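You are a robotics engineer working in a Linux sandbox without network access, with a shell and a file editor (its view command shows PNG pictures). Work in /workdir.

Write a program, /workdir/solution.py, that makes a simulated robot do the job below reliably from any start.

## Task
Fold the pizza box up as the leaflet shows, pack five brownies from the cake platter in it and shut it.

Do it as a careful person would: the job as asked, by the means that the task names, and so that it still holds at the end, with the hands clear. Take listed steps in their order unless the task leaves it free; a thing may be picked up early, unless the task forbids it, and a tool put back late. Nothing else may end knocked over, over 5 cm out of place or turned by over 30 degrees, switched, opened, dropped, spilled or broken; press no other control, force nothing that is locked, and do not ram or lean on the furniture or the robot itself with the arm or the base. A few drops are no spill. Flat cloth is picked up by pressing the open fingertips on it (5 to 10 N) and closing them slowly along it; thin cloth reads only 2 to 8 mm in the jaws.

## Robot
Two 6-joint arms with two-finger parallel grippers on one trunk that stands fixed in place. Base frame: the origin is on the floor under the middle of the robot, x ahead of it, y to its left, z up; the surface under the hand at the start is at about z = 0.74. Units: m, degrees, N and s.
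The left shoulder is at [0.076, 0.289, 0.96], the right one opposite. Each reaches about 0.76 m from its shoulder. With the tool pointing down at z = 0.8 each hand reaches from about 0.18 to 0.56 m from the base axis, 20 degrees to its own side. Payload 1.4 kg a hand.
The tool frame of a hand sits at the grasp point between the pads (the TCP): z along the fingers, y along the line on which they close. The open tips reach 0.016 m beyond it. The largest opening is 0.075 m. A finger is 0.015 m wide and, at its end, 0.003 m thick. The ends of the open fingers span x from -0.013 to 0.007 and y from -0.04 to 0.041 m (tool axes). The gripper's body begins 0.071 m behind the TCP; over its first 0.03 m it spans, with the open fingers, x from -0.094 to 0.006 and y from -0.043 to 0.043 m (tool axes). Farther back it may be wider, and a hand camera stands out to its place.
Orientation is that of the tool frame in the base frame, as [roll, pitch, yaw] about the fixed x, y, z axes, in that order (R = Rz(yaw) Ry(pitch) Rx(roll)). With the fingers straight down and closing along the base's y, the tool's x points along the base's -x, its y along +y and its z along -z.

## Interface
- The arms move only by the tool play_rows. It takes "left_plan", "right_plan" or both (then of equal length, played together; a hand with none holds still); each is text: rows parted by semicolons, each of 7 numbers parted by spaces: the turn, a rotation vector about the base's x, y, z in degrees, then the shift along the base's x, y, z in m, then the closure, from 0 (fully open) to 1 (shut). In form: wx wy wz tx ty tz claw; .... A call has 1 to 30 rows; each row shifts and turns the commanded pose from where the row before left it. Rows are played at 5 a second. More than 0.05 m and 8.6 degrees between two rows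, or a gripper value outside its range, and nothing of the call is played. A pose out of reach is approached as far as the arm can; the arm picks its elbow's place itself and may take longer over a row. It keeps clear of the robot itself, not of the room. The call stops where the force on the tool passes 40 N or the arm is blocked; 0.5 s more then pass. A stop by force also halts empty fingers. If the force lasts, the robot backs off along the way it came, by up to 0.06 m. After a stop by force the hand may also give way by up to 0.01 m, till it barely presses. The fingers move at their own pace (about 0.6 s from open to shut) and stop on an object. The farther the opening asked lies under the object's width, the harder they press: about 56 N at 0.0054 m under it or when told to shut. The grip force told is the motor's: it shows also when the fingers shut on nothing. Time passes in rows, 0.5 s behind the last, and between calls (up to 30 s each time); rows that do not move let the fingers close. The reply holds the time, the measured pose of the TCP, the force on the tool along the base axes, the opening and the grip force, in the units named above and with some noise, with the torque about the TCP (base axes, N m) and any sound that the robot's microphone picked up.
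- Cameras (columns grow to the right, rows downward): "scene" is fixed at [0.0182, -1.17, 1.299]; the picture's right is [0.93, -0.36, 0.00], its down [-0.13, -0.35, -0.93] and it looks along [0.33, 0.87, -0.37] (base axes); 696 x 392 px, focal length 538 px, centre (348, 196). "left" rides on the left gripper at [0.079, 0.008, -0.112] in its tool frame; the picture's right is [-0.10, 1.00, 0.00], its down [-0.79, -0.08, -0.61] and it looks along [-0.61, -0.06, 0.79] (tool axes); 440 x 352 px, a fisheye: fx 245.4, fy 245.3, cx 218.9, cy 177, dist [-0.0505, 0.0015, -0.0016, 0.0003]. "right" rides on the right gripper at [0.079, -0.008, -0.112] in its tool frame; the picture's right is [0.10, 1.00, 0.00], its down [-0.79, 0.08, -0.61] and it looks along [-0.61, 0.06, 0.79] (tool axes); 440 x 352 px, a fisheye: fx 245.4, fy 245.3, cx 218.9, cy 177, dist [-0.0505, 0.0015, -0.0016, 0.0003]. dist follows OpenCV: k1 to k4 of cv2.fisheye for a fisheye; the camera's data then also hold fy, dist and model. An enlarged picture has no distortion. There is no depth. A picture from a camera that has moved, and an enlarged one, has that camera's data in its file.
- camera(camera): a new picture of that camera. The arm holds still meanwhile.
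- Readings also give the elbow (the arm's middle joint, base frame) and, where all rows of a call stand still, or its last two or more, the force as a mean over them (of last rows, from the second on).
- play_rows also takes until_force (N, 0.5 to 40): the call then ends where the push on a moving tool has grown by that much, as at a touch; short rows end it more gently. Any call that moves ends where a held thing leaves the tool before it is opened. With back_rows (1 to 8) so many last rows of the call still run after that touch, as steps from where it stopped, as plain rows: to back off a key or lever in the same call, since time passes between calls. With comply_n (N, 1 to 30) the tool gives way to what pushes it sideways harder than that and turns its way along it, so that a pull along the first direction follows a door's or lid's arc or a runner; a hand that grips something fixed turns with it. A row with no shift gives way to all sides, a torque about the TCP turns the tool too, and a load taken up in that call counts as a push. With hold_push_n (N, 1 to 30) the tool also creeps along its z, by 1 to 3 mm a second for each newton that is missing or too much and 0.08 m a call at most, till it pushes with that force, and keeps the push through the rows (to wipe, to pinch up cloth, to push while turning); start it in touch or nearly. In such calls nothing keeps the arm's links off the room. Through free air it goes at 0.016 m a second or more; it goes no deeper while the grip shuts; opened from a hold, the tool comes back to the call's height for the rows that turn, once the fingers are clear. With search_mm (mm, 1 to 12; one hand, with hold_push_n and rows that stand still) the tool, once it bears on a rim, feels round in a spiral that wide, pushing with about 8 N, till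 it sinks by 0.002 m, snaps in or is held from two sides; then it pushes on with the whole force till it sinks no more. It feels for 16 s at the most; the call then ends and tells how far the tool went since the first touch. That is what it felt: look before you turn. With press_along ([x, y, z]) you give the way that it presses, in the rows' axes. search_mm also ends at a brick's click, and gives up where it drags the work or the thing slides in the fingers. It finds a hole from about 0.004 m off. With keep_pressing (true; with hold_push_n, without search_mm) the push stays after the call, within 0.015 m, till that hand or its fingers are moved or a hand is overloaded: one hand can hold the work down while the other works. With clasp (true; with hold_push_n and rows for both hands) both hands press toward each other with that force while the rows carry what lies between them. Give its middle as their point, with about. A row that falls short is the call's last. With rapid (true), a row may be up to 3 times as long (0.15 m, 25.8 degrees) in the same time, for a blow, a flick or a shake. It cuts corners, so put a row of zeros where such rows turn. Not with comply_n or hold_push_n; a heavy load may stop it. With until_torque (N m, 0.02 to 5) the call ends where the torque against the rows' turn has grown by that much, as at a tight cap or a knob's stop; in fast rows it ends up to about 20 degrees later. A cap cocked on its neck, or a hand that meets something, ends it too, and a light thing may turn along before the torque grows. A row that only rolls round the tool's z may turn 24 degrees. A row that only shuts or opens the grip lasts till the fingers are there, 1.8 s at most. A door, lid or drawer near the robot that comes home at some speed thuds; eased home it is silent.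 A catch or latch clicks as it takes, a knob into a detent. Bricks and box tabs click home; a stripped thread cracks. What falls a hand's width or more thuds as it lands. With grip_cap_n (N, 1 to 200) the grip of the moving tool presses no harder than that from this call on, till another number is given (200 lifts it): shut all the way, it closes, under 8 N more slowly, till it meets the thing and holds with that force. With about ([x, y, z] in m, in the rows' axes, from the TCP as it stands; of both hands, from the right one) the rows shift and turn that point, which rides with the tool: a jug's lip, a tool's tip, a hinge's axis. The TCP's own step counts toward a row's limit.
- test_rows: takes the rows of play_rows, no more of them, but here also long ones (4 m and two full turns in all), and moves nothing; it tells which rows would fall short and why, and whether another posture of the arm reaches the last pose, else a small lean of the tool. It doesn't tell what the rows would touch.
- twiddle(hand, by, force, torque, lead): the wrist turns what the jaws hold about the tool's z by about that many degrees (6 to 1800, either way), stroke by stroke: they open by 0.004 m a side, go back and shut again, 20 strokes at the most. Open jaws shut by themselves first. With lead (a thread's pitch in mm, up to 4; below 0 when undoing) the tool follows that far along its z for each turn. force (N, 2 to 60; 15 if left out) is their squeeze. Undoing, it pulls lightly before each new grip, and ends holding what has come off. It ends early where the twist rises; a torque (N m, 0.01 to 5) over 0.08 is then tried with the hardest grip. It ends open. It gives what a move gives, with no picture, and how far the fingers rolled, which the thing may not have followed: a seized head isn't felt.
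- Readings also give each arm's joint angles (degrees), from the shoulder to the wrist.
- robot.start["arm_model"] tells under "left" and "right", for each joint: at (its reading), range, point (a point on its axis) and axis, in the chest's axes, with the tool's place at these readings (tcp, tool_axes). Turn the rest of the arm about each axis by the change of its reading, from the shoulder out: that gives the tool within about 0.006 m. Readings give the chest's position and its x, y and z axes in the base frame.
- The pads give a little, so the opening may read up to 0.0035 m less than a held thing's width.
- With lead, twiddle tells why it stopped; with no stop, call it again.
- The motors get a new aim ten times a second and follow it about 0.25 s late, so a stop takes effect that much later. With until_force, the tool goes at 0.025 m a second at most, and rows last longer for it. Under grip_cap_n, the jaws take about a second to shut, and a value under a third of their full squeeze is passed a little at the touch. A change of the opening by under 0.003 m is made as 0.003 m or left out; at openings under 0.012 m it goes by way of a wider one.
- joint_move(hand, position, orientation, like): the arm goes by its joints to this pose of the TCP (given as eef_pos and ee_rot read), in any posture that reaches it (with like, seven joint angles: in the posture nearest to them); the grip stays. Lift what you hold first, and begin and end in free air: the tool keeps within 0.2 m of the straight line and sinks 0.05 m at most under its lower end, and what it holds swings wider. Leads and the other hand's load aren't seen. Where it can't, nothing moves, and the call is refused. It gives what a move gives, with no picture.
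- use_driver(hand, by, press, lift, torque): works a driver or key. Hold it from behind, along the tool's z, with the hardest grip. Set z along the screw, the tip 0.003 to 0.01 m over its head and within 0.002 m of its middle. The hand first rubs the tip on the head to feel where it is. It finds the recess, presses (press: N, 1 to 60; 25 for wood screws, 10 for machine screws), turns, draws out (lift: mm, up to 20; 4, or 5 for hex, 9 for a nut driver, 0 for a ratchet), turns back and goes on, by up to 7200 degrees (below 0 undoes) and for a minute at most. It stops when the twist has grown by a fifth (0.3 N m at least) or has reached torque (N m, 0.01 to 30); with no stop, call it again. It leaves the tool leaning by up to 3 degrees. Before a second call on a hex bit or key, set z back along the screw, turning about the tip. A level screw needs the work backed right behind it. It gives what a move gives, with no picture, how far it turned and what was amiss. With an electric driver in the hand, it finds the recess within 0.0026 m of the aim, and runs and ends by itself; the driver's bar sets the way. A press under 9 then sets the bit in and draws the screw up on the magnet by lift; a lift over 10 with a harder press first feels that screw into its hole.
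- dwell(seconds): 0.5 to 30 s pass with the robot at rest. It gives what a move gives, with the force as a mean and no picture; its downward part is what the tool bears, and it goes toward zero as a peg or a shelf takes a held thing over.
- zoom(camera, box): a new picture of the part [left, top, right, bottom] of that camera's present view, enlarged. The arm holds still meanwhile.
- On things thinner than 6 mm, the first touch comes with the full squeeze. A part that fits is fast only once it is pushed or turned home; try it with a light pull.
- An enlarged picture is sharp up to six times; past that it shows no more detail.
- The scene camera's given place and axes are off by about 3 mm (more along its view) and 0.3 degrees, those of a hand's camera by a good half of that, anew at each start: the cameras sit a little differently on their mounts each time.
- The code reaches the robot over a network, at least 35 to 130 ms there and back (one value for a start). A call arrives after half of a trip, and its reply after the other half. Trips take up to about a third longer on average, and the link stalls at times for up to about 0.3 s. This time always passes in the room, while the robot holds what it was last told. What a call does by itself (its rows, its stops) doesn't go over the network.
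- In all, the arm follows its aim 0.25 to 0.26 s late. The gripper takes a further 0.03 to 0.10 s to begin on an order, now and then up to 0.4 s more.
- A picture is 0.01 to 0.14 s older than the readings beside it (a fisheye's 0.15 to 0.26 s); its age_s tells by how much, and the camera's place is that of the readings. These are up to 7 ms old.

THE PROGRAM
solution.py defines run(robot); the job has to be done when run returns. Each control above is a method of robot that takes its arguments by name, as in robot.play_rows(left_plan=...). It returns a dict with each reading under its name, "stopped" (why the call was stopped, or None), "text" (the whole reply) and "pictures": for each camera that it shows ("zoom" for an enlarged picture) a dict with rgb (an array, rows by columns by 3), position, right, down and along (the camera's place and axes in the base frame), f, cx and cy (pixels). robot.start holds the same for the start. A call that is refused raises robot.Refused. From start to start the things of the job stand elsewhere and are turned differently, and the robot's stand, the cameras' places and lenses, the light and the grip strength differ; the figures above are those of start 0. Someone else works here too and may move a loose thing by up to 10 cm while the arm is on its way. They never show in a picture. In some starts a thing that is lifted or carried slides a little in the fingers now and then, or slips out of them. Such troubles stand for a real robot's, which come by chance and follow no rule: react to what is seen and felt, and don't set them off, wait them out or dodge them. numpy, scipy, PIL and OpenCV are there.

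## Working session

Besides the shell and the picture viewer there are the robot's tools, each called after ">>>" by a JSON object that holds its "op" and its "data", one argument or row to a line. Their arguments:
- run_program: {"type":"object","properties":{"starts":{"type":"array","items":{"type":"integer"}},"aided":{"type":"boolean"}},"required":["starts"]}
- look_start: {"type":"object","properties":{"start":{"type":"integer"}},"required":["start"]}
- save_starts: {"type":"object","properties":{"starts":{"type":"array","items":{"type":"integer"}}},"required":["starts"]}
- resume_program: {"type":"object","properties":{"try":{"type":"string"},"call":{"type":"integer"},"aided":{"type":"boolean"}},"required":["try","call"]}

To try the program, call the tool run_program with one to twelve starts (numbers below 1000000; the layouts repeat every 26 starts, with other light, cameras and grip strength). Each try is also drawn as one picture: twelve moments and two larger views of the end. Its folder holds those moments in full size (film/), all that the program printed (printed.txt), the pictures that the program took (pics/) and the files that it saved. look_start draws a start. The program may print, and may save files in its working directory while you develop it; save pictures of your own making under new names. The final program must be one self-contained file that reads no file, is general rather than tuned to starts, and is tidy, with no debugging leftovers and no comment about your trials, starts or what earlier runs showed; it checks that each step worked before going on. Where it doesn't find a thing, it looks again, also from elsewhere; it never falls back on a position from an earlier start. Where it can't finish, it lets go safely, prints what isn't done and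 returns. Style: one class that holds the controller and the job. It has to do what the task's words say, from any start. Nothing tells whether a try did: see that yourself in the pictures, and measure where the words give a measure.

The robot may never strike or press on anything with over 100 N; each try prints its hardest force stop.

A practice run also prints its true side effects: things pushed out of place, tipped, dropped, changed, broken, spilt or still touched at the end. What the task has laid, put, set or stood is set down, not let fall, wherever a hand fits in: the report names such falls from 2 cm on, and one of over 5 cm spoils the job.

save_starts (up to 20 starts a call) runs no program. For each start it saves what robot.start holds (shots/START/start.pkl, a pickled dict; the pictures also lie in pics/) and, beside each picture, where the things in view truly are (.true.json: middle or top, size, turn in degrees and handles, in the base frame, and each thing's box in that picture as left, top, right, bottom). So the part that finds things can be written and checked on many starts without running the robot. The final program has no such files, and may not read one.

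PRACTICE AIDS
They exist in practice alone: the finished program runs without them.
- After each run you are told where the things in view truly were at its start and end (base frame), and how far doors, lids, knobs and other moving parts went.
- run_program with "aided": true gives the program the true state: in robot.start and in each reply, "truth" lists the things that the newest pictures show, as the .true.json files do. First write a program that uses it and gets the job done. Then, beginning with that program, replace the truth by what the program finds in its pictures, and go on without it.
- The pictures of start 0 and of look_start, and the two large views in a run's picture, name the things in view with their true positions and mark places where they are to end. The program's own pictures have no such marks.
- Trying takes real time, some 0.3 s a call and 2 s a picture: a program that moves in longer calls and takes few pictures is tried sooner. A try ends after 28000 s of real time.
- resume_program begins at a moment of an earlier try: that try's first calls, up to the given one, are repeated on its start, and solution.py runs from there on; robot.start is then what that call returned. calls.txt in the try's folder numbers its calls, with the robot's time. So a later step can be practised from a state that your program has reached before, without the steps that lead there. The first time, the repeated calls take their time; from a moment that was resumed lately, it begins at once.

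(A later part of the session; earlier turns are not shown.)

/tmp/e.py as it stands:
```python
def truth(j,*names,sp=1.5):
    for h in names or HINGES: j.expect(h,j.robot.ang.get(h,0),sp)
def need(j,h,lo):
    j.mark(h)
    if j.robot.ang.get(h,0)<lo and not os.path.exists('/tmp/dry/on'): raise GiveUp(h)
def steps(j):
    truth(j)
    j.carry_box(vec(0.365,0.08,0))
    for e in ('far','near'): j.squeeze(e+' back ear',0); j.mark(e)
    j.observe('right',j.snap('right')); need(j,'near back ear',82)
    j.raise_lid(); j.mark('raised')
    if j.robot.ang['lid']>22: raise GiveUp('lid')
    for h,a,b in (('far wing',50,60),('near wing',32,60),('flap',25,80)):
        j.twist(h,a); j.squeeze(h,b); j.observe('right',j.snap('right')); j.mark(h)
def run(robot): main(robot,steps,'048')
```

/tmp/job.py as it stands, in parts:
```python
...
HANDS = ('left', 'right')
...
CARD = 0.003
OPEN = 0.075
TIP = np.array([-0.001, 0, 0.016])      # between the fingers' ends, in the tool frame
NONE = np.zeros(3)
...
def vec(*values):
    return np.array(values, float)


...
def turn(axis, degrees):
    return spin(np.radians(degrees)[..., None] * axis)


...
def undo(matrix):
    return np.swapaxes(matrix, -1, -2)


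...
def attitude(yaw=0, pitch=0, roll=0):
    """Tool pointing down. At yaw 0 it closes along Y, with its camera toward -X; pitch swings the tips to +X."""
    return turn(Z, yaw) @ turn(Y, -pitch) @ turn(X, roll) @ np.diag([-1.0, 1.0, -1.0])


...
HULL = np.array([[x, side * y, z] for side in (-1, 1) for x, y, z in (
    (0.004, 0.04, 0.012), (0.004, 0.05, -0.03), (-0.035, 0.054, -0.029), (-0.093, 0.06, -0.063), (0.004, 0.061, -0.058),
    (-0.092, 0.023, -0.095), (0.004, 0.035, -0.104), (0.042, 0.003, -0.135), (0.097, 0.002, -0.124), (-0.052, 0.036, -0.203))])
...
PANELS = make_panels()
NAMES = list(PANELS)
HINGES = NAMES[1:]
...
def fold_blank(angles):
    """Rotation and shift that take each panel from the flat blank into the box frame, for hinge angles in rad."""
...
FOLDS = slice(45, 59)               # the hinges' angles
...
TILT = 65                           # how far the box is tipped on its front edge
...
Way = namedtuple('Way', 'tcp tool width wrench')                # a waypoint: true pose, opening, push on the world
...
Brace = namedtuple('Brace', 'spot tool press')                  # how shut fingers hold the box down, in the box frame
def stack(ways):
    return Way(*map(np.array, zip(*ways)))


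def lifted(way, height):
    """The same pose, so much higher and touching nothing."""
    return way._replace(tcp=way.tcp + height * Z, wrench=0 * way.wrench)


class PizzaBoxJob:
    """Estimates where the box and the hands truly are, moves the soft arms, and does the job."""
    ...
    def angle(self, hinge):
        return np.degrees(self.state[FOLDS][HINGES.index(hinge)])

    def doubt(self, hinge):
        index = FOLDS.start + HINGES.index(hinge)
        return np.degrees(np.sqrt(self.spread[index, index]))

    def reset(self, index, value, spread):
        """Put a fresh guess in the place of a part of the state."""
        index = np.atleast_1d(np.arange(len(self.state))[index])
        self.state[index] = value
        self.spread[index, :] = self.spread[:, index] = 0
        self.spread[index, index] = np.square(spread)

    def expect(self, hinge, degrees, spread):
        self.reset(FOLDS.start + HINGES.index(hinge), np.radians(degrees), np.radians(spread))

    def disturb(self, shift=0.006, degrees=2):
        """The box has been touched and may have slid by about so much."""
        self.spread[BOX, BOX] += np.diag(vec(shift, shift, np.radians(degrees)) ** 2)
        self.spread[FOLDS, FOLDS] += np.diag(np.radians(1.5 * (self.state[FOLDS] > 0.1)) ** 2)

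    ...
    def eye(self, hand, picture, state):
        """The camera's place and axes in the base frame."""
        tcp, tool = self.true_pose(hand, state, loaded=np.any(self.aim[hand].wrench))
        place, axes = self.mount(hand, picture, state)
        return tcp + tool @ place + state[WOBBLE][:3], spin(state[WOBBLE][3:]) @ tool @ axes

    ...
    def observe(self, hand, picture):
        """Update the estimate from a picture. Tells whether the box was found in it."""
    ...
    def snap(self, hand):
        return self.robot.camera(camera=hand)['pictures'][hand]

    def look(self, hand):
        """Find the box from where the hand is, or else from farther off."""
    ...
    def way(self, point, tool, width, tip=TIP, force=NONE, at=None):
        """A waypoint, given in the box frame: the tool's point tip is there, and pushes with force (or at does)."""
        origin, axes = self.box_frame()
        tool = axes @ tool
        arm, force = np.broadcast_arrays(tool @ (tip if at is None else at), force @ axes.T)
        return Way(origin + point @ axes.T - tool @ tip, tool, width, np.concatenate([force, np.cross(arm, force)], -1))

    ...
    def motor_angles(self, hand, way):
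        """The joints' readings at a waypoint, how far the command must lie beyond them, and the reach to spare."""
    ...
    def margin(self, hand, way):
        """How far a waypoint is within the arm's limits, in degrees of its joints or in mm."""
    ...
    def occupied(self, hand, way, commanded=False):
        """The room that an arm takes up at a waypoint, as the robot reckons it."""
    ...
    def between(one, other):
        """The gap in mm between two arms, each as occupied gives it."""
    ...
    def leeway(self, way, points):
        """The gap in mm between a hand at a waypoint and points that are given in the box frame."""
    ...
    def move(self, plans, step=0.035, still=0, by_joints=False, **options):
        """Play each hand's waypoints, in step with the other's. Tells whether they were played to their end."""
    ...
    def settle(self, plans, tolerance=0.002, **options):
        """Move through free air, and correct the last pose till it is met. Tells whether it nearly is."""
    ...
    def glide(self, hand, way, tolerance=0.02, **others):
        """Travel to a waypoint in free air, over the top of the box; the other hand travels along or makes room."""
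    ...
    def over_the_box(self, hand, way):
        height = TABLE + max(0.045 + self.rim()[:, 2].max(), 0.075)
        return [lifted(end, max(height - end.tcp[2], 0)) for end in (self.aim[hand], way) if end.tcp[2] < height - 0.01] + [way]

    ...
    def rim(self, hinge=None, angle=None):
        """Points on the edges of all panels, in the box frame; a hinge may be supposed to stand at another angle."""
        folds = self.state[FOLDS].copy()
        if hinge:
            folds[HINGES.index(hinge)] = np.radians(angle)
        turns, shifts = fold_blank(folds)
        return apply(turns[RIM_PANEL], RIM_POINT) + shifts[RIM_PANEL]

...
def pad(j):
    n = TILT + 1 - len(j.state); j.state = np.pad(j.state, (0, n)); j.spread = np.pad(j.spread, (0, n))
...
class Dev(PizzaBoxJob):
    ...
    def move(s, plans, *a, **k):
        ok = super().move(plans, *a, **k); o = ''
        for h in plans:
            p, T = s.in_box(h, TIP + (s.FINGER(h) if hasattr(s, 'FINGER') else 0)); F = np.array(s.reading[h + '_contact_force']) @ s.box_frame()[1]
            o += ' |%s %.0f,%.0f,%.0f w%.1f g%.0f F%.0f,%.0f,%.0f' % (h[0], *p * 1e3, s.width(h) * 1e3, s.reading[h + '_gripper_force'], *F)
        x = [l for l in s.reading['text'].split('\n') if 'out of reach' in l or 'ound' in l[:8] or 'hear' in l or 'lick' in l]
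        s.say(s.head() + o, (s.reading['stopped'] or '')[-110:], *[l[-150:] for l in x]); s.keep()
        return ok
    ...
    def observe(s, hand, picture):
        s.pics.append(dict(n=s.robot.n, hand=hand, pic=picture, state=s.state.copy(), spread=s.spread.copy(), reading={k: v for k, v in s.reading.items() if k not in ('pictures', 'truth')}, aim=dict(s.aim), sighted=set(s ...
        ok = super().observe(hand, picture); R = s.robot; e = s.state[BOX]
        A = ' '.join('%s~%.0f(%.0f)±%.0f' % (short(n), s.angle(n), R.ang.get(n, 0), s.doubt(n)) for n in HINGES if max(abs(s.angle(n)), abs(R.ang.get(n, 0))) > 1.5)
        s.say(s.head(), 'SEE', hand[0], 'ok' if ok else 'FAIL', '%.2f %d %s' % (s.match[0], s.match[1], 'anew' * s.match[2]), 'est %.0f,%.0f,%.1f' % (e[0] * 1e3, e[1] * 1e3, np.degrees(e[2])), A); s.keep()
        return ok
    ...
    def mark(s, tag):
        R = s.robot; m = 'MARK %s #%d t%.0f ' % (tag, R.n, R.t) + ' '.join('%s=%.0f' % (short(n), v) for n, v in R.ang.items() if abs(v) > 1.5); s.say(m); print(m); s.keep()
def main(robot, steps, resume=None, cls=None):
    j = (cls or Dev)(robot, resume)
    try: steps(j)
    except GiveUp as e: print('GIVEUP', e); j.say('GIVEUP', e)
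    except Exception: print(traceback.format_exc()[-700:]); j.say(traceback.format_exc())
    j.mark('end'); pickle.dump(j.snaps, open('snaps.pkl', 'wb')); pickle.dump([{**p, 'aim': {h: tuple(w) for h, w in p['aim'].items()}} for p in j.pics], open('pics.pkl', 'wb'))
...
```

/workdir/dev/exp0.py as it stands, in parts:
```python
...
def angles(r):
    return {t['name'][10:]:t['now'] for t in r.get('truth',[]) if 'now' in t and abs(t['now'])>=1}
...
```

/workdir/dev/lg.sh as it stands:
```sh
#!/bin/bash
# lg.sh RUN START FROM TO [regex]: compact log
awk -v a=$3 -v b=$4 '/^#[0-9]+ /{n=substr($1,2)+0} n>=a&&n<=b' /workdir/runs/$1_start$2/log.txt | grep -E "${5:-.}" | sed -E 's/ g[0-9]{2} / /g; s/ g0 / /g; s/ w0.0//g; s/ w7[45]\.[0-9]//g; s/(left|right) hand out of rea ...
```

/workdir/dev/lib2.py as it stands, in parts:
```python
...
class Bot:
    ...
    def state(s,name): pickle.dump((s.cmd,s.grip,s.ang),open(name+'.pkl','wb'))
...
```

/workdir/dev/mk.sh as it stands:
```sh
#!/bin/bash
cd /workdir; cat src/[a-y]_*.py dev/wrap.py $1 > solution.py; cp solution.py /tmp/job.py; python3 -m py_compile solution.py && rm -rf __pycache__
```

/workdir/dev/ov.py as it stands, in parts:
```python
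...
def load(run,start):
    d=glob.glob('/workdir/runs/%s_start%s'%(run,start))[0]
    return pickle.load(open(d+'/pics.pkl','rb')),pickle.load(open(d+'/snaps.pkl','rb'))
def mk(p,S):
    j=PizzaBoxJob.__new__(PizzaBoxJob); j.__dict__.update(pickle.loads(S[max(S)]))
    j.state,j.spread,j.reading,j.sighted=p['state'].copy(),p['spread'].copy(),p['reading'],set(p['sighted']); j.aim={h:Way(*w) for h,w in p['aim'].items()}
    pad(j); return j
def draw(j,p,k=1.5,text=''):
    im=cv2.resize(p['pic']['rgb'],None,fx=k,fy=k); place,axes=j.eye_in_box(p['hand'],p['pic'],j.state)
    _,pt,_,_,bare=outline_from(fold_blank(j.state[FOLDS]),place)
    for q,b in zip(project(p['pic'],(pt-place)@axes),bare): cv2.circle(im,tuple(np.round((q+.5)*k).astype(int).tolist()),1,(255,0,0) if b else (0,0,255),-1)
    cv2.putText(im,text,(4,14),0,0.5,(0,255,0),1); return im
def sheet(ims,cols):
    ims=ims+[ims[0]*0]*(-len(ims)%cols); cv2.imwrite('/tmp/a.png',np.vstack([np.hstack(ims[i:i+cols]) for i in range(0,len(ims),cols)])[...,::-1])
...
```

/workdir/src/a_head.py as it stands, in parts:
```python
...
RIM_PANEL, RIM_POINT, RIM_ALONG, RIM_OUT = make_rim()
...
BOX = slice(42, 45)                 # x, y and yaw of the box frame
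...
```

```bash
cd /workdir && cat > /tmp/t3.py <<'E'
import sys; sys.path.insert(0,'/workdir/dev')
from ov import *
P,S=load('050',1); ims=[]
for n in (282,288,298,308,317,323):
  p=min(P,key=lambda p:abs(p['n']-n))
  for bw in (12,25,36):
    j=mk(p,S); j.expect('back wall',bw,8); j.expect('lid',-1,2); j.expect('flap',0,2); j.expect('near wing',0,2); j.expect('far wing',0 if n==282 else 55,3); j.disturb(0.003,1.5)
    ok=j.observe('right',p['pic']); print(n,bw,ok,np.round(j.match,2),'BW %.1f±%.1f L %.1f'%(j.angle('back wall'),j.doubt('back wall'),j.angle('lid')),(j.state[BOX]*[1e3,1e3,57.3]).round(1),p['box']*[1e3,1e3,1])
  ims.append(draw(j,p,1.0,str(n)))
sheet(ims,3)
E
python3 /tmp/t3.py
```

```text
282 12 True [  0.8 172.    0. ] BW 26.1±1.7 L -0.3 [376.7  89.2   1.4] [387.  91.   2.]
282 25 True [  0.8 170.    0. ] BW 26.7±1.7 L -0.8 [376.6  88.6   1.4] [387.  91.   2.]
282 36 True [  0.8 169.    0. ] BW 27.2±1.7 L -1.3 [376.5  88.2   1.4] [387.  91.   2.]
288 12 True [  0.8 141.    0. ] BW 27.2±1.5 L -0.3 [372.2  87.2   1.1] [386.  93.   2.]
288 25 True [  0.7 139.    0. ] BW 27.6±1.5 L -0.7 [372.2  87.1   1. ] [386.  93.   2.]
288 36 True [  0.8 140.    0. ] BW 29.6±1.6 L -1.6 [372.2  87.    0.8] [386.  93.   2.]
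298 12 False [ 0.1 33.   1. ] BW 12.0±8.1 L -1.0 [373.   87.7   1.1] [386.  93.   2.]
298 25 False [ 0.5 84.   1. ] BW 25.0±8.1 L -1.0 [373.   87.7   1.1] [386.  93.   2.]
298 36 False [ 0.2 53.   1. ] BW 36.0±8.1 L -1.0 [373.   87.7   1.1] [386.  93.   2.]
308 12 True [  0.8 122.    0. ] BW 22.3±2.0 L -0.9 [373.3  92.4   1. ] [386.  93.   2.]
308 25 True [  0.8 122.    0. ] BW 23.1±2.0 L -1.2 [373.   91.7   1.1] [386.  93.   2.]
308 36 True [  0.7 123.    0. ] BW 24.3±2.1 L -1.4 [372.7  90.6   1.1] [386.  93.   2.]
317 12 True [ 0.7 83.   0. ] BW 21.4±1.4 L -0.0 [372.4  92.6   0.3] [386.  93.   2.]
317 25 True [ 0.7 83.   0. ] BW 21.8±1.4 L -0.4 [372.3  92.5   0.2] [386.  93.   2.]
317 36 True [ 0.7 82.   0. ] BW 22.1±1.4 L -0.8 [372.4  92.4   0.2] [386.  93.   2.]
323 12 False [ 0.3 39.   1. ] BW 12.0±8.1 L -1.0 [373.   87.7   1.1] [386.  93.   2.]
323 25 False [ 0.2 33.   1. ] BW 25.0±8.1 L -1.0 [373.   87.7   1.1] [386.  93.   2.]
323 36 False [ 0.2 52.   1. ] BW 36.0±8.1 L -1.0 [373.   87.7   1.1] [386.  93.   2.]
```

View /tmp/a.png

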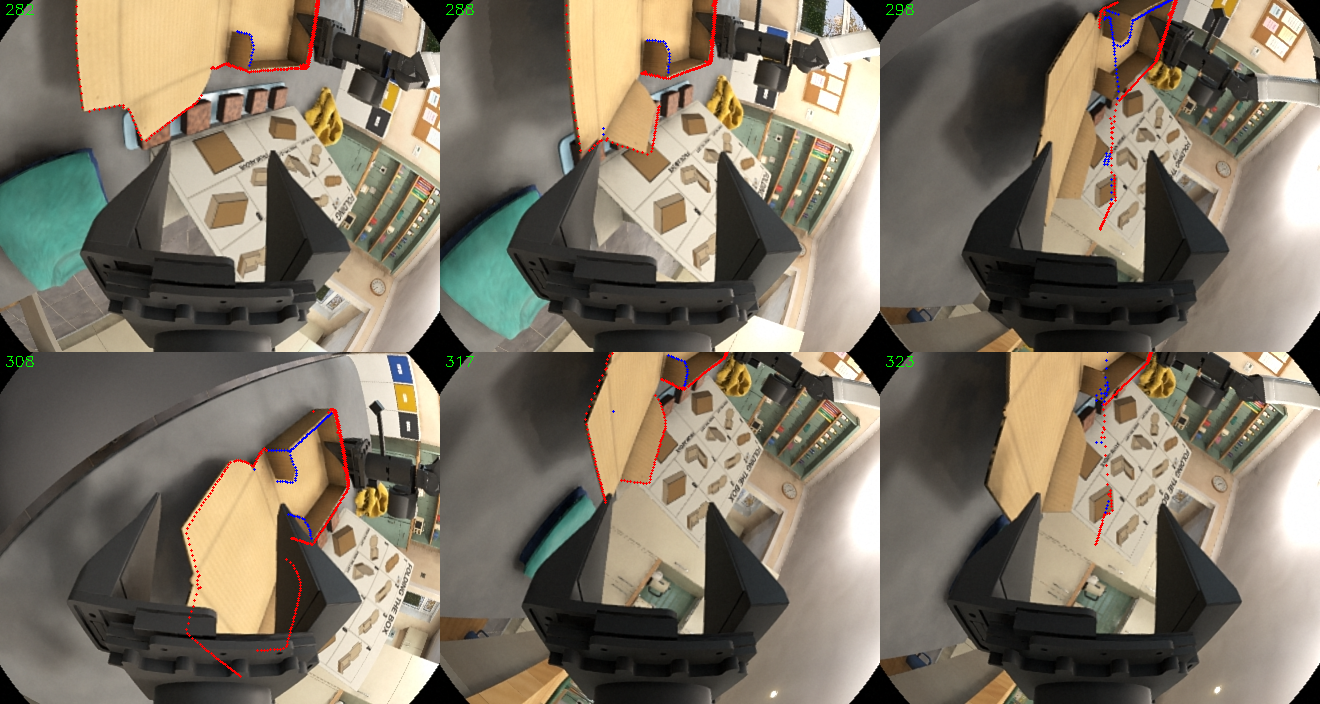

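```bash
cd /workdir && cp src/g_lid.py dev/old/g_lid_050.py && cat > src/g_lid.py <<'E'

    # ------------------------------------------------------------ the back wall and the lid

    # For a panel as the blank lies flat: a point of its crease, the jaws astride of it, the corner of the jaws
    # that is nearest to the crease, and how far from the crease that corner grips.
    ASTRIDE = {
        'far back ear': (vec(0.146, -0.098, 0), turn(Y, 90) @ attitude(90), vec(-0.027, 0, -0.012), 0),
        'near back ear': (vec(-0.146, -0.098, 0), turn(Y, -90) @ attitude(90), vec(-0.027, 0, -0.012), 0),
        'far wing': (vec(0.092, -0.308, 0), turn(Z, 24) @ attitude(roll=90), vec(0.007, 0, 0.016), 0.025),
        'near wing': (vec(-0.092, -0.308, 0), turn(Z, -24) @ turn(Y, 180) @ attitude(roll=90), vec(0.007, 0, 0.016), 0.025),
        'flap': (vec(0, -0.3457, 0), turn(Z, -25) @ attitude(roll=90), vec(0.002, 0, 0.016), 0.014),
    }

    def posed(self, name, angles):
        """Rotation and shift that take a panel from the flat blank into the box frame, with some hinges at these angles."""
        folds = self.state[FOLDS].copy()
        folds[[HINGES.index(hinge) for hinge in angles]] = np.radians(list(angles.values()))
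        return (part[NAMES.index(name)] for part in fold_blank(folds))

    def jaw_way(self, hinge, raised, twist, width, off=0.0, up=0.0, bent=None, pull=0):
        """The jaws are astride of a panel of the lid, which is twisted so far; off and up take them away from it."""
        crease, tool, lead, reach = self.ASTRIDE[hinge]
        rotation, shift = self.posed('lid', {'back wall': raised, 'lid': self.angle('lid') if bent is None else bent})
        swing = turn(np.cross(PANELS[hinge].outward, Z), twist)
        return self.way(rotation @ (crease + reach * swing @ PANELS[hinge].outward + up * Z) + shift, rotation @ swing @ tool,
                        width, lead + off * Z, -pull * rotation[:, 1], lead)

    def vee_way(self, hinge, raised, slant, width, gap=0.0, off=0.0):
        """One finger is behind a panel's parent, gap away from it, and the other beyond the standing panel."""
        (crease, tool, lead, _), panel = self.ASTRIDE[hinge], PANELS[hinge]
        rotation, shift = self.posed(panel.parent, {'back wall': raised})
        return self.way(rotation @ (crease - 0.03 * panel.outward - (CARD / 2 + gap) * Z) + shift,
                        rotation @ turn(np.cross(panel.outward, Z), -slant) @ tool, width,
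                        lead + vec(0, -np.sign(tool[2, 1]) * max(width, 0.006) / 2, off))

    def wall_grip(self, height=17, width=0.0, press=0):
        """The left hand's jaws are astride of the front wall, their tips so many mm up; it may hold the box down."""
        return self.way(vec(-16, 98, height) / 1000, attitude(), width, force=-press * Z, at=TIP - 0.06 * Y * (press > 5))

    def twist_phases(self, hinge, raised, bend):
        """Waypoints to grip a panel of the raised lid, to twist it over and back to where it rests, and to let go."""
        rest, settled = self.angle('back wall'), 0.6 * bend - 6
        return [[self.jaw_way(hinge, rest, 0, OPEN, 0.095, 0.05), self.jaw_way(hinge, rest, 0, OPEN, 0.085)],
                [self.jaw_way(hinge, rest, 0, 0.06)], [self.jaw_way(hinge, rest, 0, 0)],
                [self.jaw_way(hinge, rest + (raised - rest) * min(2 * twist / bend, 1), twist, 0) for twist in np.linspace(0, bend, 12)],
                [self.jaw_way(hinge, raised + share * (rest - raised), bend + share * (settled - bend), 0) for share in (0.25, 0.5, 0.75, 1)],
                [self.jaw_way(hinge, rest, settled, 0.025, off) for off in (0, 0.04, 0.09)]]

    def squeeze_phases(self, hinge, raised):
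        """Waypoints to come astride of a standing panel and its parent, to squeeze them flat and to let go."""
        rest, vee = self.angle('back wall'), partial(self.vee_way, hinge)
        slant, gap = (55, 0.006) if 'ear' in hinge else (0, 0.018)
        return [[vee(rest, slant, OPEN, gap, off) for off in (0.078, 0.062)], [vee(rest, slant, OPEN, gap)],
                [vee((rest + raised) / 2, (slant + 48) / 2, OPEN), vee(raised, 48, OPEN)],
                [vee(raised, *step) for step in ((46, 0.06), (38, 0.05), (22, 0.038), (8, 0.022), (0, 0.008))],
                [vee(raised, 0, 0)],
                [vee(raised, 0, 0.03), vee(raised, 0, OPEN), vee((rest + raised) / 2, 0, OPEN), vee(rest, 0, OPEN, gap),
                 vee(rest, 0, OPEN, gap, 0.07)]]

    def take_box(self):
        """Grip the front wall with the left hand."""
        self.glide('left', self.wall_grip(100, 0.045))
        self.look('left')
        self.settle({'left': [self.wall_grip(65, 0.045)]}, 0.003)
        self.move({'left': [self.wall_grip(17, 0.045)]}, step=0.02)
        self.move({'left': [self.wall_grip()]}, still=2)

    def present(self, x, y, yaw, tilt):
        """Take the box that the left hand grips to a place, and stand it there, tipped on its front edge."""
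        self.bracing.pop('left', None)
        self.state[TILT] = np.radians(max(tilt, 7))
        ways = [lifted(self.wall_grip(), 0.008)]
        self.state[BOX] = x, y, np.radians(yaw)
        self.settle({'left': ways + [lifted(self.wall_grip(), 0.008)]}, 0.004, step=0.025)
        self.reset(TILT, np.radians(tilt), np.radians(2 * (tilt > 0)))
        self.move({'left': [self.wall_grip(), self.wall_grip(press=3 if tilt else 14)]}, step=0.012)
        self.bracing['left'] = Brace(NONE, np.eye(3), 12)
        self.disturb(0.006, 2)

    def raise_lid(self):
        """Grip the flap of the tipped box, and raise the back wall with it while the box comes down."""
        near, close, around, pinch = (self.jaw_way('flap', -4, 10, width, off, bent=-3)
                                      for width, off in ((OPEN, 0.08), (OPEN, 0.05), (OPEN, 0), (0, 0)))
        self.glide('right', near, 0.03)
        self.settle({'right': [close, around]}, 0.005)
        self.move({'right': [pinch]}, still=2)
        plans, tilt = {hand: [] for hand in HANDS}, self.state[TILT]
        for share in np.linspace(1, 0, 6):
            self.reset(TILT, tilt * share, 0)
            plans['left'].append(self.wall_grip(press=3))
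            plans['right'].append(self.jaw_way('flap', 36 - 40 * share, 10 * share, 0, bent=-3 * share, pull=2 - 2 * share))
        plans['left'].append(self.wall_grip(press=14))
        self.move(plans, step=0.015)
        self.move({'right': [self.jaw_way('flap', raised, twist, 0, bent=bent, pull=2)
                             for raised, bent, twist in ((50, 4, 0), (63, 6, -4), (76, 8, -8), (90, 12, -12))]}, step=0.02, still=2)
        self.move({'right': [self.jaw_way('flap', raised, 0, 0, bent=bent) for raised, bent in ((76, 6), (60, 3), (45, 0), (32, 0))]}, step=0.025)
        self.settle({'right': [self.jaw_way('flap', 32, 0, OPEN, off, bent=0) for off in (0, 0.06)]}, 0.03)
        self.disturb(0.006, 2)
        self.expect('lid', -1, 2)
        self.expect('flap', 0, 3)
        self.expect('back wall', 26, 8)

    def peer(self, way):
        self.settle({'right': self.over_the_box('right', way) if self.angle('back wall') < 10 else [way]}, 0.01, step=0.05)
        self.observe('right', self.snap('right'))

    def twist(self, hinge, raised, bend):
        self.peer(self.twist_phases(hinge, raised, bend)[0][0])
        near, around, grip, twist, back, away = self.twist_phases(hinge, raised, bend)
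        self.settle({'right': near[1:] + around}, 0.004)
        self.move({'right': grip}, still=2)
        self.move({'right': twist}, step=0.02, still=2)
        self.move({'right': back + away}, step=0.02)
        self.expect(hinge, 0.6 * bend - 12, 6)
        self.expect('back wall', self.angle('back wall'), 5)

    def squeeze(self, hinge, raised):
        self.peer(self.squeeze_phases(hinge, raised)[0][0])
        near, around, slant, close, flat, away = self.squeeze_phases(hinge, raised)
        self.settle({'right': near[1:] + around}, 0.004)
        self.move({'right': slant + close}, step=0.014)
        self.move({'right': flat}, still=3)
        self.settle({'right': away}, 0.03, step=0.025)
        self.expect(hinge, 94, 6)
E
dev/mk.sh /tmp/e.py; cat > /tmp/t.py <<'E'
import sys,pickle; sys.path.insert(0,'/tmp')
from job import *
j=PizzaBoxJob.__new__(PizzaBoxJob)
S=pickle.load(open('/workdir/runs/050_start1/snaps.pkl','rb')); j.__dict__.update(pickle.loads(S[max(S)])); pad(j); j.state[:42]=0
j.expect('back wall',26,1); j.expect('lid',-1,1)
def sc(ph,parts=False):
    w=stack([w for p in ph for w in p]); hull=w.tcp[:,None]+HULL@undo(w.tool); hold=j.wall_grip()
    m=np.min([j.margin('right',w), j.between(j.occupied('right',w,True),j.occupied('left',hold,True)), 1000*(hull[...,2]-0.775).min(1),1000*(0.56-hull[...,0]).min(1)],0)
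    return m.astype(int) if parts else int(min(m.min(), j.margin('left',hold)))
if __name__=='__main__':
  res=[]
  for y,yaw,T in product((0.1,0.15,0.2,0.25,0.3),(-25,-20,-15,-10,0,10),(6,12,18,24,30)):
    j.state[BOX]=0.365,y,np.radians(yaw); j.state[TILT]=np.radians(T)
    r=[max((sc(j.twist_phases(h,a,b)),a) for a in (18,26,35,45)) for h,b in (('far wing',168),('near wing',168),('flap',122))]+[max((sc(j.squeeze_phases('flap',a)),a) for a in (35,45,60))]
    res.append((y,yaw,T,r))
  for sel in ((0,1,2,3),(0,1),(0,),(1,),(2,3),(1,2,3)):
    print(sel)
    for r in sorted(res,key=lambda r:-min(r[3][k][0] for k in sel))[:4]: print('  ',r)
E
python3 /tmp/t.py
```

```text
(0, 1, 2, 3)
   (0.1, -20, 12, [(-19, 45), (-19, 45), (-16, 18), (-9, 60)])
   (0.1, -25, 12, [(-8, 45), (-1, 45), (-23, 18), (-24, 60)])
   (0.15, -20, 12, [(-8, 45), (1, 45), (-25, 18), (12, 60)])
   (0.15, -25, 12, [(2, 45), (0, 45), (-27, 18), (2, 60)])
(0, 1)
   (0.25, -25, 18, [(13, 26), (15, 26), (-64, 18), (22, 45)])
   (0.3, -25, 18, [(8, 26), (10, 26), (-107, 18), (19, 45)])
   (0.2, -25, 18, [(5, 35), (16, 35), (-64, 18), (23, 45)])
   (0.3, -20, 18, [(4, 26), (11, 26), (-104, 18), (30, 45)])
(0,)
   (0.3, -25, 12, [(31, 26), (0, 35), (-74, 18), (19, 45)])
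   (0.25, -25, 12, [(27, 26), (0, 45), (-57, 18), (16, 60)])
   (0.25, -25, 6, [(26, 35), (-44, 45), (-39, 18), (6, 60)])
   (0.3, -25, 6, [(26, 35), (-44, 45), (-49, 18), (14, 60)])
(1,)
   (0.15, -25, 18, [(-4, 35), (16, 35), (-45, 18), (16, 45)])
   (0.2, -25, 18, [(5, 35), (16, 35), (-64, 18), (23, 45)])
   (0.2, -20, 18, [(-8, 35), (16, 35), (-63, 18), (23, 45)])
   (0.15, -20, 18, [(-18, 35), (15, 35), (-43, 18), (18, 45)])
(2, 3)
   (0.1, 0, 6, [(-116, 45), (-60, 45), (25, 18), (26, 60)])
   (0.15, 10, 6, [(-189, 45), (-41, 45), (25, 18), (27, 60)])
   (0.1, 10, 6, [(-189, 45), (-54, 45), (17, 26), (25, 60)])
   (0.1, 10, 12, [(-191, 45), (-55, 45), (17, 18), (32, 60)])
(1, 2, 3)
   (0.25, 10, 6, [(-198, 45), (-17, 45), (-1, 18), (36, 60)])
   (0.1, -20, 12, [(-19, 45), (-19, 45), (-16, 18), (-9, 60)])
   (0.15, -15, 12, [(-29, 45), (1, 45), (-22, 18), (16, 60)])
   (0.15, -10, 12, [(-41, 45), (-22, 45), (-18, 18), (21, 60)])
```

```bash
cd /workdir && cat > /tmp/t2.py <<'E'
from t import *
for x in (0.335,0.365):
  res=[]
  for y,yaw,T in product((0.2,0.25,0.3,0.34),(-38,-32,-26,-20),(14,18,22)):
    j.state[BOX]=x,y,np.radians(yaw); j.state[TILT]=np.radians(T)
    res.append((y,yaw,T,[max((sc(j.twist_phases(h,a,b)),a) for a in (20,26,35)) for h,b in (('far wing',168),('near wing',168))]))
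  for r in sorted(res,key=lambda r:-min(m for m,a in r[3]))[:5]: print(x,r)
j.state[BOX]=0.35,0.27,np.radians(-30); j.state[TILT]=np.radians(18)
for h in ('far wing','near wing'):
  ph=j.twist_phases(h,26,168); print(sc(ph,True)); w=stack([w for p in ph for w in p]); print(np.degrees(j.motor_angles('right',w)[0]).round()[[0,2,6,9,12,15,19,22]], (w.tcp[[0,2,15,22]]*1e3).round())
E
cd /tmp && python3 /tmp/t2.py
```

```text
0.335 (0.25, -26, 18, [(15, 26), (15, 26)])
0.335 (0.2, -32, 14, [(26, 35), (13, 35)])
0.335 (0.2, -26, 14, [(17, 35), (13, 35)])
0.335 (0.25, -32, 14, [(27, 26), (13, 35)])
0.335 (0.25, -26, 14, [(27, 26), (13, 35)])
0.365 (0.2, -32, 18, [(16, 26), (16, 26)])
0.365 (0.3, -20, 14, [(18, 26), (14, 35)])
0.365 (0.34, -20, 14, [(19, 26), (14, 26)])
0.365 (0.2, -32, 14, [(26, 35), (13, 35)])
0.365 (0.2, -26, 14, [(14, 35), (13, 35)])
[31 38 42 42 42 47 41 35 31 30 31 34 40 47 50 50 50 44 36 32 32 24 14]
[[ 17.  13.  92.  56. -49.  45.]
 [ 25.  16. 112.  26. -46.  56.]
 [ 32.  20.  92.  46. -34.  29.]
 [ 47.  22.  79.  57. -11.  -0.]
 [ 63.  16.  91.  48.  14. -27.]
 [ 75.   6. 120.  19.  33. -63.]
 [ 53.  20.  81.  56.  -1. -11.]
 [ 53.  16.  68.  74.  -1. -11.]] [[ 356.  -56. 1050.]
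 [ 337.  -11.  954.]
 [ 275.   31.  960.]
 [ 295.    2. 1065.]]
[18 26 39 39 39 38 31 26 25 26 29 34 42 50 50 43 50 47 37 30 30 22 12]
[[110.  27.  72.  70.  51. -35.]
 [103.  26.  97.  39.  49. -45.]
 [ 96.  30.  78.  57.  36. -20.]
 [ 82.  28.  70.  62.  14.   9.]
 [ 67.  16.  91.  46.  -9.  37.]
 [ 57.   3. 125.  12. -25.  74.]
 [ 76.  24.  76.  58.   4.  19.]
 [ 77.  20.  62.  75.   5.  20.]] [[  64.  112. 1050.]
 [ 112.  118.  954.]
 [ 180.   86.  960.]
 [ 146.   88. 1065.]]
```

```bash
cd /workdir && cat > /tmp/t2.py <<'E'
from t import *
for st in ((0.35,0.32,-20,15),(0.35,0.34,-22,15),(0.35,0.3,-23,16)):
 j.state[BOX]=st[0],st[1],np.radians(st[2]); j.state[TILT]=np.radians(st[3])
 for bw in (20,26,32):
  j.expect('back wall',bw,1); print(st,bw,[sc(j.twist_phases(h,28,168)) for h in ('far wing','near wing')])
j.expect('back wall',26,1)
for h in ('far wing','near wing'):
  ph=j.twist_phases(h,28,168); print(sc(ph,True)); w=stack([w for p in ph for w in p]); print(np.degrees(j.motor_angles('right',w)[0]).round()[[0,2,15,22]], (w.tcp[[0,2,15,22]]*1e3).round())
for st in ((0.35,0.15,8,8),(0.35,0.2,12,10),(0.35,0.18,10,12)):
 j.state[BOX]=st[0],st[1],np.radians(st[2]); j.state[TILT]=np.radians(st[3]); j.expect('far wing',88,1); j.expect('near wing',88,1); j.expect('flap',0,1)
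 wings=j.rim()[np.isin(RIM_PANEL,[NAMES.index('far wing'),NAMES.index('near wing')])]
 ph=j.twist_phases('flap',26,122); print(st,sc(ph),sc(j.squeeze_phases('flap',60)),j.leeway(stack([w for p in ph for w in p]),wings).min())
E
cd /tmp && python3 /tmp/t2.py
```

```text
(0.35, 0.32, -20, 15) 20 [25, 0]
(0.35, 0.32, -20, 15) 26 [18, 19]
(0.35, 0.32, -20, 15) 32 [-10, 0]
(0.35, 0.34, -22, 15) 20 [25, 0]
(0.35, 0.34, -22, 15) 26 [18, 19]
(0.35, 0.34, -22, 15) 32 [-18, -10]
(0.35, 0.3, -23, 16) 20 [26, 6]
(0.35, 0.3, -23, 16) 26 [17, 19]
(0.35, 0.3, -23, 16) 32 [-11, -1]
[25 33 38 38 38 43 34 28 25 25 28 34 41 50 50 43 50 49 40 34 34 27 17]
[[ 19.  28.  76.  62. -52.  38.]
 [ 26.  29.  97.  32. -50.  48.]
 [ 70.   8. 120.  11.  25. -74.]
 [ 50.  20.  65.  70.  -5. -20.]] [[ 392.  -33. 1036.]
 [ 369.   12.  942.]
 [ 304.   51.  953.]
 [ 323.   17. 1052.]]
[38 37 26 26 26 34 43 37 32 30 30 34 39 47 50 50 50 46 39 36 36 29 19]
[[109.  15.  94.  49.  50. -48.]
 [101.  19. 111.  19.  46. -58.]
 [ 53.  11. 116.  17. -32.  65.]
 [ 74.  16.  70.  68.   1.  11.]] [[  82.   99. 1036.]
 [ 130.  114.  942.]
 [ 203.   94.  953.]
 [ 165.   84. 1052.]]
(0.35, 0.15, 8, 8) -1 30 27.30651949409957
(0.35, 0.2, 12, 10) -20 35 27.306519494099454
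(0.35, 0.18, 10, 12) -24 35 27.30651949409949
```

```bash
cd /workdir && cat > /tmp/e.py <<'E'
def truth(j,*names,sp=1.5):
    for h in names or HINGES: j.expect(h,j.robot.ang.get(h,0),sp)
def steps(j):
    j.expect('back wall',26,8); j.expect('lid',-1,2)
    j.settle({'right':[Way(vec(0.36,-0.2,1.06),j.aim['right'].tool,OPEN,np.zeros(6))]},0.03,step=0.05)
    j.present(0.35,0.31,-21,15)
    j.twist('far wing',28,168); j.mark('far')
    j.twist('near wing',28,168); j.mark('near')
    j.settle({'right':[j.jaw_way('flap',26,0,OPEN,0.1,0.06), Way(vec(0.36,-0.3,1.04),attitude(roll=45),OPEN,np.zeros(6))]},0.03,step=0.05)
    j.observe('right',j.snap('right')); j.mark('wings')
    j.present(0.355,0.14,8,6)
    j.twist('flap',20,122); j.mark('flap')
    j.squeeze('flap',60); j.observe('right',j.snap('right')); j.mark('squeezed')
def run(robot): main(robot,steps,'050')
E
dev/mk.sh /tmp/e.py && python3 dev/fake.py 1 050 280 2>&1 | tail -3; cat /tmp/dry/log.txt | cut -c1-120 | grep -v SEE | head -50; sed -n 278,284p runs/050_start1/calls.txt
```

```text
MARK squeezed #328 t578 IW=92 WT=88 FW=90 fFE=90 nFE=90 nBE=94 fBE=94 fS=89 nS=89
MARK end #328 t578 IW=92 WT=88 FW=90 fFE=90 nFE=90 nBE=94 fBE=94 fS=89 nS=89
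cpu 0.844007379
resumed at call 280 t 476.1 476.1
#281 t478 steps:1343  |r -3,-277,306 w75.0 g0 F1,1,-1 
#282 t481 present:1205  |l 7,76,44 w0.0 g56 F1,-2,9 
#283 t482 present:1205  |l -16,95,26 w0.0 g56 F1,-2,9 
#284 t483 present:1207  |l -16,95,12 w0.0 g56 F1,-2,9 
#285 t485 peer:1235  |r 163,-343,170 w75.0 g0 F1,1,-1 
#287 t488 twist:1241  |r 29,-298,70 w60.0 g0 F1,1,-1 
#288 t490 twist:1241  |r 29,-298,70 w60.0 g0 F1,1,-1 
#289 t490 twist:1241  |r 29,-298,70 w60.0 g0 F1,1,-1 
#290 t492 twist:1242  |r 29,-298,70 w0.0 g0 F1,1,-1 
#292 t500 twist:1243  |r 60,-279,100 w0.0 g0 F1,1,-1 
#293 t505 twist:1244  |r 29,-388,69 w25.0 g0 F1,1,-1 
MARK far #293 t505 IW=92 WT=88 FW=90 fFE=90 nFE=90 nBE=94 fBE=94 fS=89 nS=89
#294 t508 peer:1235  |r -75,-298,102 w75.0 g0 F1,1,-1 
#295 t509 peer:1235  |r -75,-298,102 w75.0 g0 F1,1,-1 
#296 t510 peer:1235  |r -75,-298,102 w75.0 g0 F1,1,-1 
#298 t512 twist:1241  |r -67,-279,82 w60.0 g0 F1,1,-1 
#299 t513 twist:1241  |r -67,-279,82 w60.0 g0 F1,1,-1 
#300 t514 twist:1241  |r -67,-279,82 w60.0 g0 F1,1,-1 
#301 t515 twist:1242  |r -67,-279,82 w0.0 g0 F1,1,-1 
#303 t524 twist:1243  |r -60,-279,100 w0.0 g0 F1,1,-1 
#304 t528 twist:1244  |r -73,-385,71 w25.0 g0 F1,1,-1 
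MARK near #304 t528 IW=92 WT=88 FW=90 fFE=90 nFE=90 nBE=94 fBE=94 fS=89 nS=89
#306 t536 steps:1347  |r 225,-607,108 w75.0 g0 F1,1,-1 
MARK wings #307 t536 IW=92 WT=88 FW=90 fFE=90 nFE=90 nBE=94 fBE=94 fS=89 nS=89
#308 t538 present:1205  |l -15,96,26 w0.0 g56 F1,-2,10 
#309 t539 present:1207  |l -16,98,14 w0.0 g56 F1,-1,10 
#310 t543 peer:1235  |r -71,-99,290 w75.0 g0 F1,1,-1 
#311 t544 peer:1235  |r -71,-99,290 w75.0 g0 F1,1,-1 
#312 t545 peer:1235  |r -71,-99,290 w75.0 g0 F1,1,-1 
#314 t547 twist:1241  |r -2,-110,255 w60.0 g0 F1,1,-1 
#315 t548 twist:1241  |r -2,-110,255 w60.0 g0 F1,1,-1 
#316 t549 twist:1241  |r -2,-110,255 w60.0 g0 F1,1,-1 
#317 t550 twist:1242  |r -2,-110,255 w0.0 g0 F1,1,-1 
#318 t557 twist:1243  |r 3,-320,91 w0.0 g0 F1,1,-1 
#319 t561 twist:1244  |r -117,-183,222 w25.0 g0 F1,1,-1 
MARK flap #319 t561 IW=92 WT=88 FW=90 fFE=90 nFE=90 nBE=94 fBE=94 fS=89 nS=89
#320 t564 peer:1235  |r -40,-99,273 w75.0 g0 F1,1,-1 
#321 t565 peer:1235  |r -40,-99,273 w75.0 g0 F1,1,-1 
#322 t566 peer:1235  |r -40,-99,273 w75.0 g0 F1,1,-1 
#324 t567 squeeze:1251  |r 3,-86,217 w75.0 g0 F1,1,-1 
#325 t573 squeeze:1252  |r 3,-210,188 w8.0 g0 F1,1,-1 
#326 t574 squeeze:1253  |r 3,-210,187 w0.0 g0 F1,1,-1 
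#327 t578 squeeze:1254  |r -35,-97,268 w75.0 g0 F1,1,-1 
MARK squeezed #328 t578 IW=92 WT=88 FW=90 fFE=90 nFE=90 nBE=94 fBE=94 fS=89 nS=89
MARK end #328 t578 IW=92 WT=88 FW=90 fFE=90 nFE=90 nBE=94 fBE=94 fS=89 nS=89
278 471.2 s play_rows
279 474.1 s play_rows
280 476.1 s play_rows
281 478.3 s play_rows
282 478.4 s camera
283 480.9 s play_rows
284 482.7 s play_rows
```

```bash
cd /workdir && sed -i "s/j.settle({'right':\[j.jaw_way('flap',26,0,OPEN,0.1,0.06), Way(vec(0.36,-0.3,1.04)/j.settle({'right':[Way(vec(0.2,-0.02,1.08),attitude(roll=35),OPEN,np.zeros(6)), Way(vec(0.33,-0.24,1.06)/" /tmp/e.py && dev/mk.sh /tmp/e.py && grep -n "0.33,-0.24" solution.py | cut -c1-80
```

```text
1347:    j.settle({'right':[Way(vec(0.2,-0.02,1.08),attitude(roll=35),OPEN,np.ze
```

>>> {"op": "resume_program", "data": {
  "try": "050_start1",
  "call": 280,
  "aided": true
}}

```text
start 1: the program ran to its end; ended at 561 s after 39 calls; force stops 0; side effects: bake box front is still touched; bake box inner is still touched; picture: runs/051_start1/film.png
truly, at the start (base frame, m): pizza box middle [0.325, -0.022, 0.741], turned 175.0 degrees; brownie middle [0.565, 0.005, 0.757], turned -91.0 degrees; pizza box inside top [0.325, -0.024, 0.743], turned 175.0 degrees; brownie middle [0.564, 0.083, 0.757], turned -92.0 degrees; brownie middle [0.566, -0.072, 0.757], turned -88.0 degrees; brownie middle [0.566, 0.16, 0.757], turned -87.0 degrees; brownie middle [0.565, -0.15, 0.757], turned -87.0 degrees; pizza box inner wall middle [0.341, 0.162, 0.741], turned to 0.0 degrees (shut 90.0, open 0.0); pizza box wall top middle [0.338, 0.133, 0.741], turned to -0.0 degrees (shut 90.0, open 0.0); pizza box front wall middle [0.336, 0.105, 0.741], turned to -0.0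 degrees (shut 90.0, open 0.0); pizza box left front ear middle [0.457, 0.094, 0.741], turned to -0.0 degrees (shut 90.0, open 0.0); pizza box right front ear middle [0.214, 0.115, 0.741], turned to -0.0 degrees (shut 90.0, open 0.0); pizza box back wall middle [0.314, -0.149, 0.741], turned to -0.0 degrees (shut 90.0, open 0.0); pizza box lid middle [0.304, -0.27, 0.741], turned to 0.0 degrees (shut 90.0, open 0.0); pizza box right back ear middle [0.193, -0.138, 0.741], turned to 0.0 degrees (shut 90.0, open 0.0); pizza box left back ear middle [0.436, -0.159, 0.741], turned to 0.0 degrees (shut 90.0, open 0.0)
truly, at the end (base frame, m): pizza box middle [0.371, 0.152, 0.748], turned -172.0 degrees; brownie middle [0.565, 0.005, 0.757], turned -91.0 degrees; pizza box inside top [0.371, 0.15, 0.749], turned -172.0 degrees; brownie middle [0.564, 0.083, 0.757], turned -92.0 degrees; brownie middle [0.566, -0.072, 0.757], turned -88.0 degrees; brownie middle [0.566, 0.16, 0.757], turned -87.0 degrees; brownie middle [0.565, -0.15, 0.757], turned -87.0 degrees; pizza box inner wall middle [0.357, 0.248, 0.769], turned to 95.3 degrees (shut 90.0, open 0.0); pizza box wall top middle [0.357, 0.252, 0.793], turned to 85.3 degrees (shut 90.0, open 0.0); pizza box right front ear middle [0.29, 0.241, 0.768], turned to 89.6 degrees (shut 90.0, open 0.0); pizza box lid flap middle [0.418, -0.18, 0.854], turned to 62.3 degrees (shut 90.0, open 0.0); pizza box right side middle [0.275, 0.14, 0.774], turned to 89.0 degrees (shut 90.0, open 0.0); pizza box left side middle [0.467, 0.167, 0.773], turned to 89.0 degrees (shut 90.0, open 0.0); pizza box lid middle [0.405, -0.086, 0.802], turned to -2.1 degrees (shut 90.0, open 0.0); pizza box right lid wing middle [0.294, -0.105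, 0.804], turned to 0.3 degrees (shut 90.0, open 0.0); pizza box right back ear middle [0.316, 0.049, 0.779], turned to 95.3 degrees (shut 90.0, open 0.0)
truly, parts that move: pizza box inner wall turns from 90 (shut) to 0 (open) degrees: 0 at the start, 0 to 96.1 on the way, 95.3 at the end; pizza box wall top turns from 90 (shut) to 0 (open) degrees: -0 at the start, -0 to 89 on the way, 85.3 at the end; pizza box front wall turns from 90 (shut) to 0 (open) degrees: -0 at the start, -0 to 90.4 on the way, 89.5 at the end; pizza box left front ear turns from 90 (shut) to 0 (open) degrees: -0 at the start, -0 to -0 on the way, -0 at the end; pizza box right front ear turns from 90 (shut) to 0 (open) degrees: -0 at the start, -0 to 89.9 on the way, 89.6 at the end; pizza box back wall turns from 90 (shut) to 0 (open) degrees: -0 at the start, -3.3 to 25.3 on the way, 25.2 at the end; pizza box lid turns from 90 (shut) to 0 (open) degrees: 0 at the start, -2.3 to 13.6 on the way, -2.1 at the end; pizza box right back ear turns from 90 (shut) to 0 (open) degrees: 0 at the start, 0 to 172 on the way, 95.3 at the end
MARK far #291 t504 IW=95 WT=86 FW=90 fFE=90 nFE=90 BW=25 nBE=96 fBE=95 FL=-7 fW=85 fS=89 nS=89
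MARK near #302 t521 IW=95 WT=86 FW=90 fFE=90 nFE=90 BW=25 nBE=96 fBE=95 FL=-7 fW=85 fS=89 nS=89
MARK wings #304 t525 IW=95 WT=86 FW=90 fFE=90 nFE=90 BW=25 nBE=96 fBE=95 FL=-7 fW=85 fS=89 nS=89
MARK flap #312 t545 IW=95 WT=86 FW=90 fFE=90 nFE=90 BW=25 nBE=96 fBE=95 FL=62 fW=85 fS=89 nS=89
MARK squeezed #319 t561 IW=95 WT=85 FW=90 fFE=90 nFE=90 BW=25 L=-2 nBE=95 fBE=95 FL=62 fW=85 fS=89 nS=89
MARK end #319 t561 IW=95 WT=85 FW=90 fFE=90 nFE=90 BW=25 L=-2 nBE=95 fBE=95 FL=62 fW=85 fS=89 nS=89
```

```bash
cd /workdir && W=190 dev/lg.sh 051 1 280 400 | sed -E 's/ (FW|WT|IW|[fn]S|[fn][FB]E)[~=][^ ]*//g'
```

```text
#281 steps B388,90,2.0 FL=1 |r -1,-278,309 F-0,1,-1 
#282 present B367,314,-21.0 tilt15 BW=25 |l -11,96,29 w8.6 F-2,0,-0 
#283 present B360,314,-21.0 tilt15 |l -16,97,22 w8.6 F1,1,-1 
#284 present B362,313,-21.0 tilt15 |l -14,96,15 w8.6 F-1,-0,2 
#285 peer |r 166,-344,173 F-1,-1,-1 
#286 peer SEE r ok 0.91 202 est 353,310,-21.1 BW~25(25)±2
#287 twist L=-1 |r 123,-288,86 w60.2 F-0,-1,1 
#288 twist |r 123,-287,84 w1.9 F0,-1,2 
#290 twist B364,313,-20.0 tilt14 fW=160 FL=-20 L=-0 |r 64,-284,97 w2.7 F1,-3,2 
#291 twist B363,313,-21.0 tilt15 FL=-7 fW=85 L=-1 |r 84,-332,178 w25.1 F-0,0,-1 
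MARK far #291 BW=25 FL=-7 fW=85
#292 peer |r -93,-342,169 w60.2 F-1,-0,1 OOR robot 0.014
#293 peer |r -93,-341,168 F1,1,-0 OOR robot 0.018
#294 peer |r -93,-341,168 F-0,-0,1 OOR robot 0.019
#295 peer SEE r ok 0.88 253 est 354,309,-21.2 BW~24(25)±1 FL~-1(-7)±2 fW~82(85)±3
#296 twist |r -93,-340,167 F1,-0,0 OOR robot 0.021
#297 twist |r -93,-339,164 w59.9 F1,0,0 OOR robot 0.026
#298 twist |r -93,-339,164 w59.9 F-0,-0,1 OOR robot 0.025
#299 twist |r -93,-339,163 w45.1 F0,0,0 OOR robot 0.024
#300 twist |r -93,-339,164 F1,-0,1 OOR robot 0.021
#302 twist B362,313,-21.0 tilt15 |r -82,-338,177 w24.6 F-0,-1,-2 
MARK near #302 BW=25 FL=-7 fW=85
#303 steps |r 153,-550,146 F-1,0,0 ight hand out of reach, approached as far as the arm can: row 17 (row 17: joint 4 at its end (1 is at the shoulder); short by 0.033 m and 1.0 degrees)
#304 steps SEE r ok 0.75 169 est 355,309,-21.2 BW~25(25)±1 L~-2(-1)±1 FL~-1(-7)±2 fW~79(85)±1
MARK wings #304 BW=25 FL=-7 fW=85
#305 present B364,141,9.0 tilt7 |l -19,96,24 w8.6 F1,0,-1 
#306 present B367,143,8.0 tilt6 |l -16,99,17 w8.6 F-1,1,1 
#307 peer |r -40,-395,186 F-1,1,1 
#308 peer SEE r ok 0.82 138 est 354,139,7.2 BW~26(25)±1 L~-2(-1)±1 FL~1(-7)±2 fW~79(85)±2 n
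#309 twist B368,143,8.0 tilt6 |r 2,-339,111 w59.7 F0,-1,0 
#310 twist FL=1 |r 2,-336,109 w2.2 F0,0,1 
#311 twist B370,146,8.0 tilt5 FL=121 |r 4,-317,91 w2.2 F-3,-1,0 
#312 twist FL=62 |r -35,-320,199 w25.1 F-0,-0,-1 
MARK flap #312 BW=25 FL=62 fW=85
#313 peer B370,145,8.0 tilt5 |r -31,-352,137 F-0,1,1 
#314 peer SEE r FAIL 0.21 65 anew est 354,139,7.2 BW~26(25)±5 L~-2(-1)±1 FL~61(62)±6 fW~79(85)±2
#315 squeeze |r 1,-291,109 F1,1,0 
#316 squeeze B373,160,10.0 FL=75 L=4 |r 18,-220,198 w11.6 F0,-4,3 
#317 squeeze B373,160,9.0 FL=88 |r 16,-220,195 F-0,-1,1 
#318 squeeze B371,152,8.0 tilt3 FL=62 L=-2 |r -23,-346,133 F0,0,-1 
#319 steps SEE r FAIL 0.50 88 anew est 354,139,7.2 BW~26(25)±5 L~-2(-2)±1 FL~94(62)±6 fW~79(85)±2
MARK squeezed #319 BW=25 L=-2 FL=62 fW=85
MARK end #319 BW=25 L=-2 FL=62 fW=85
```

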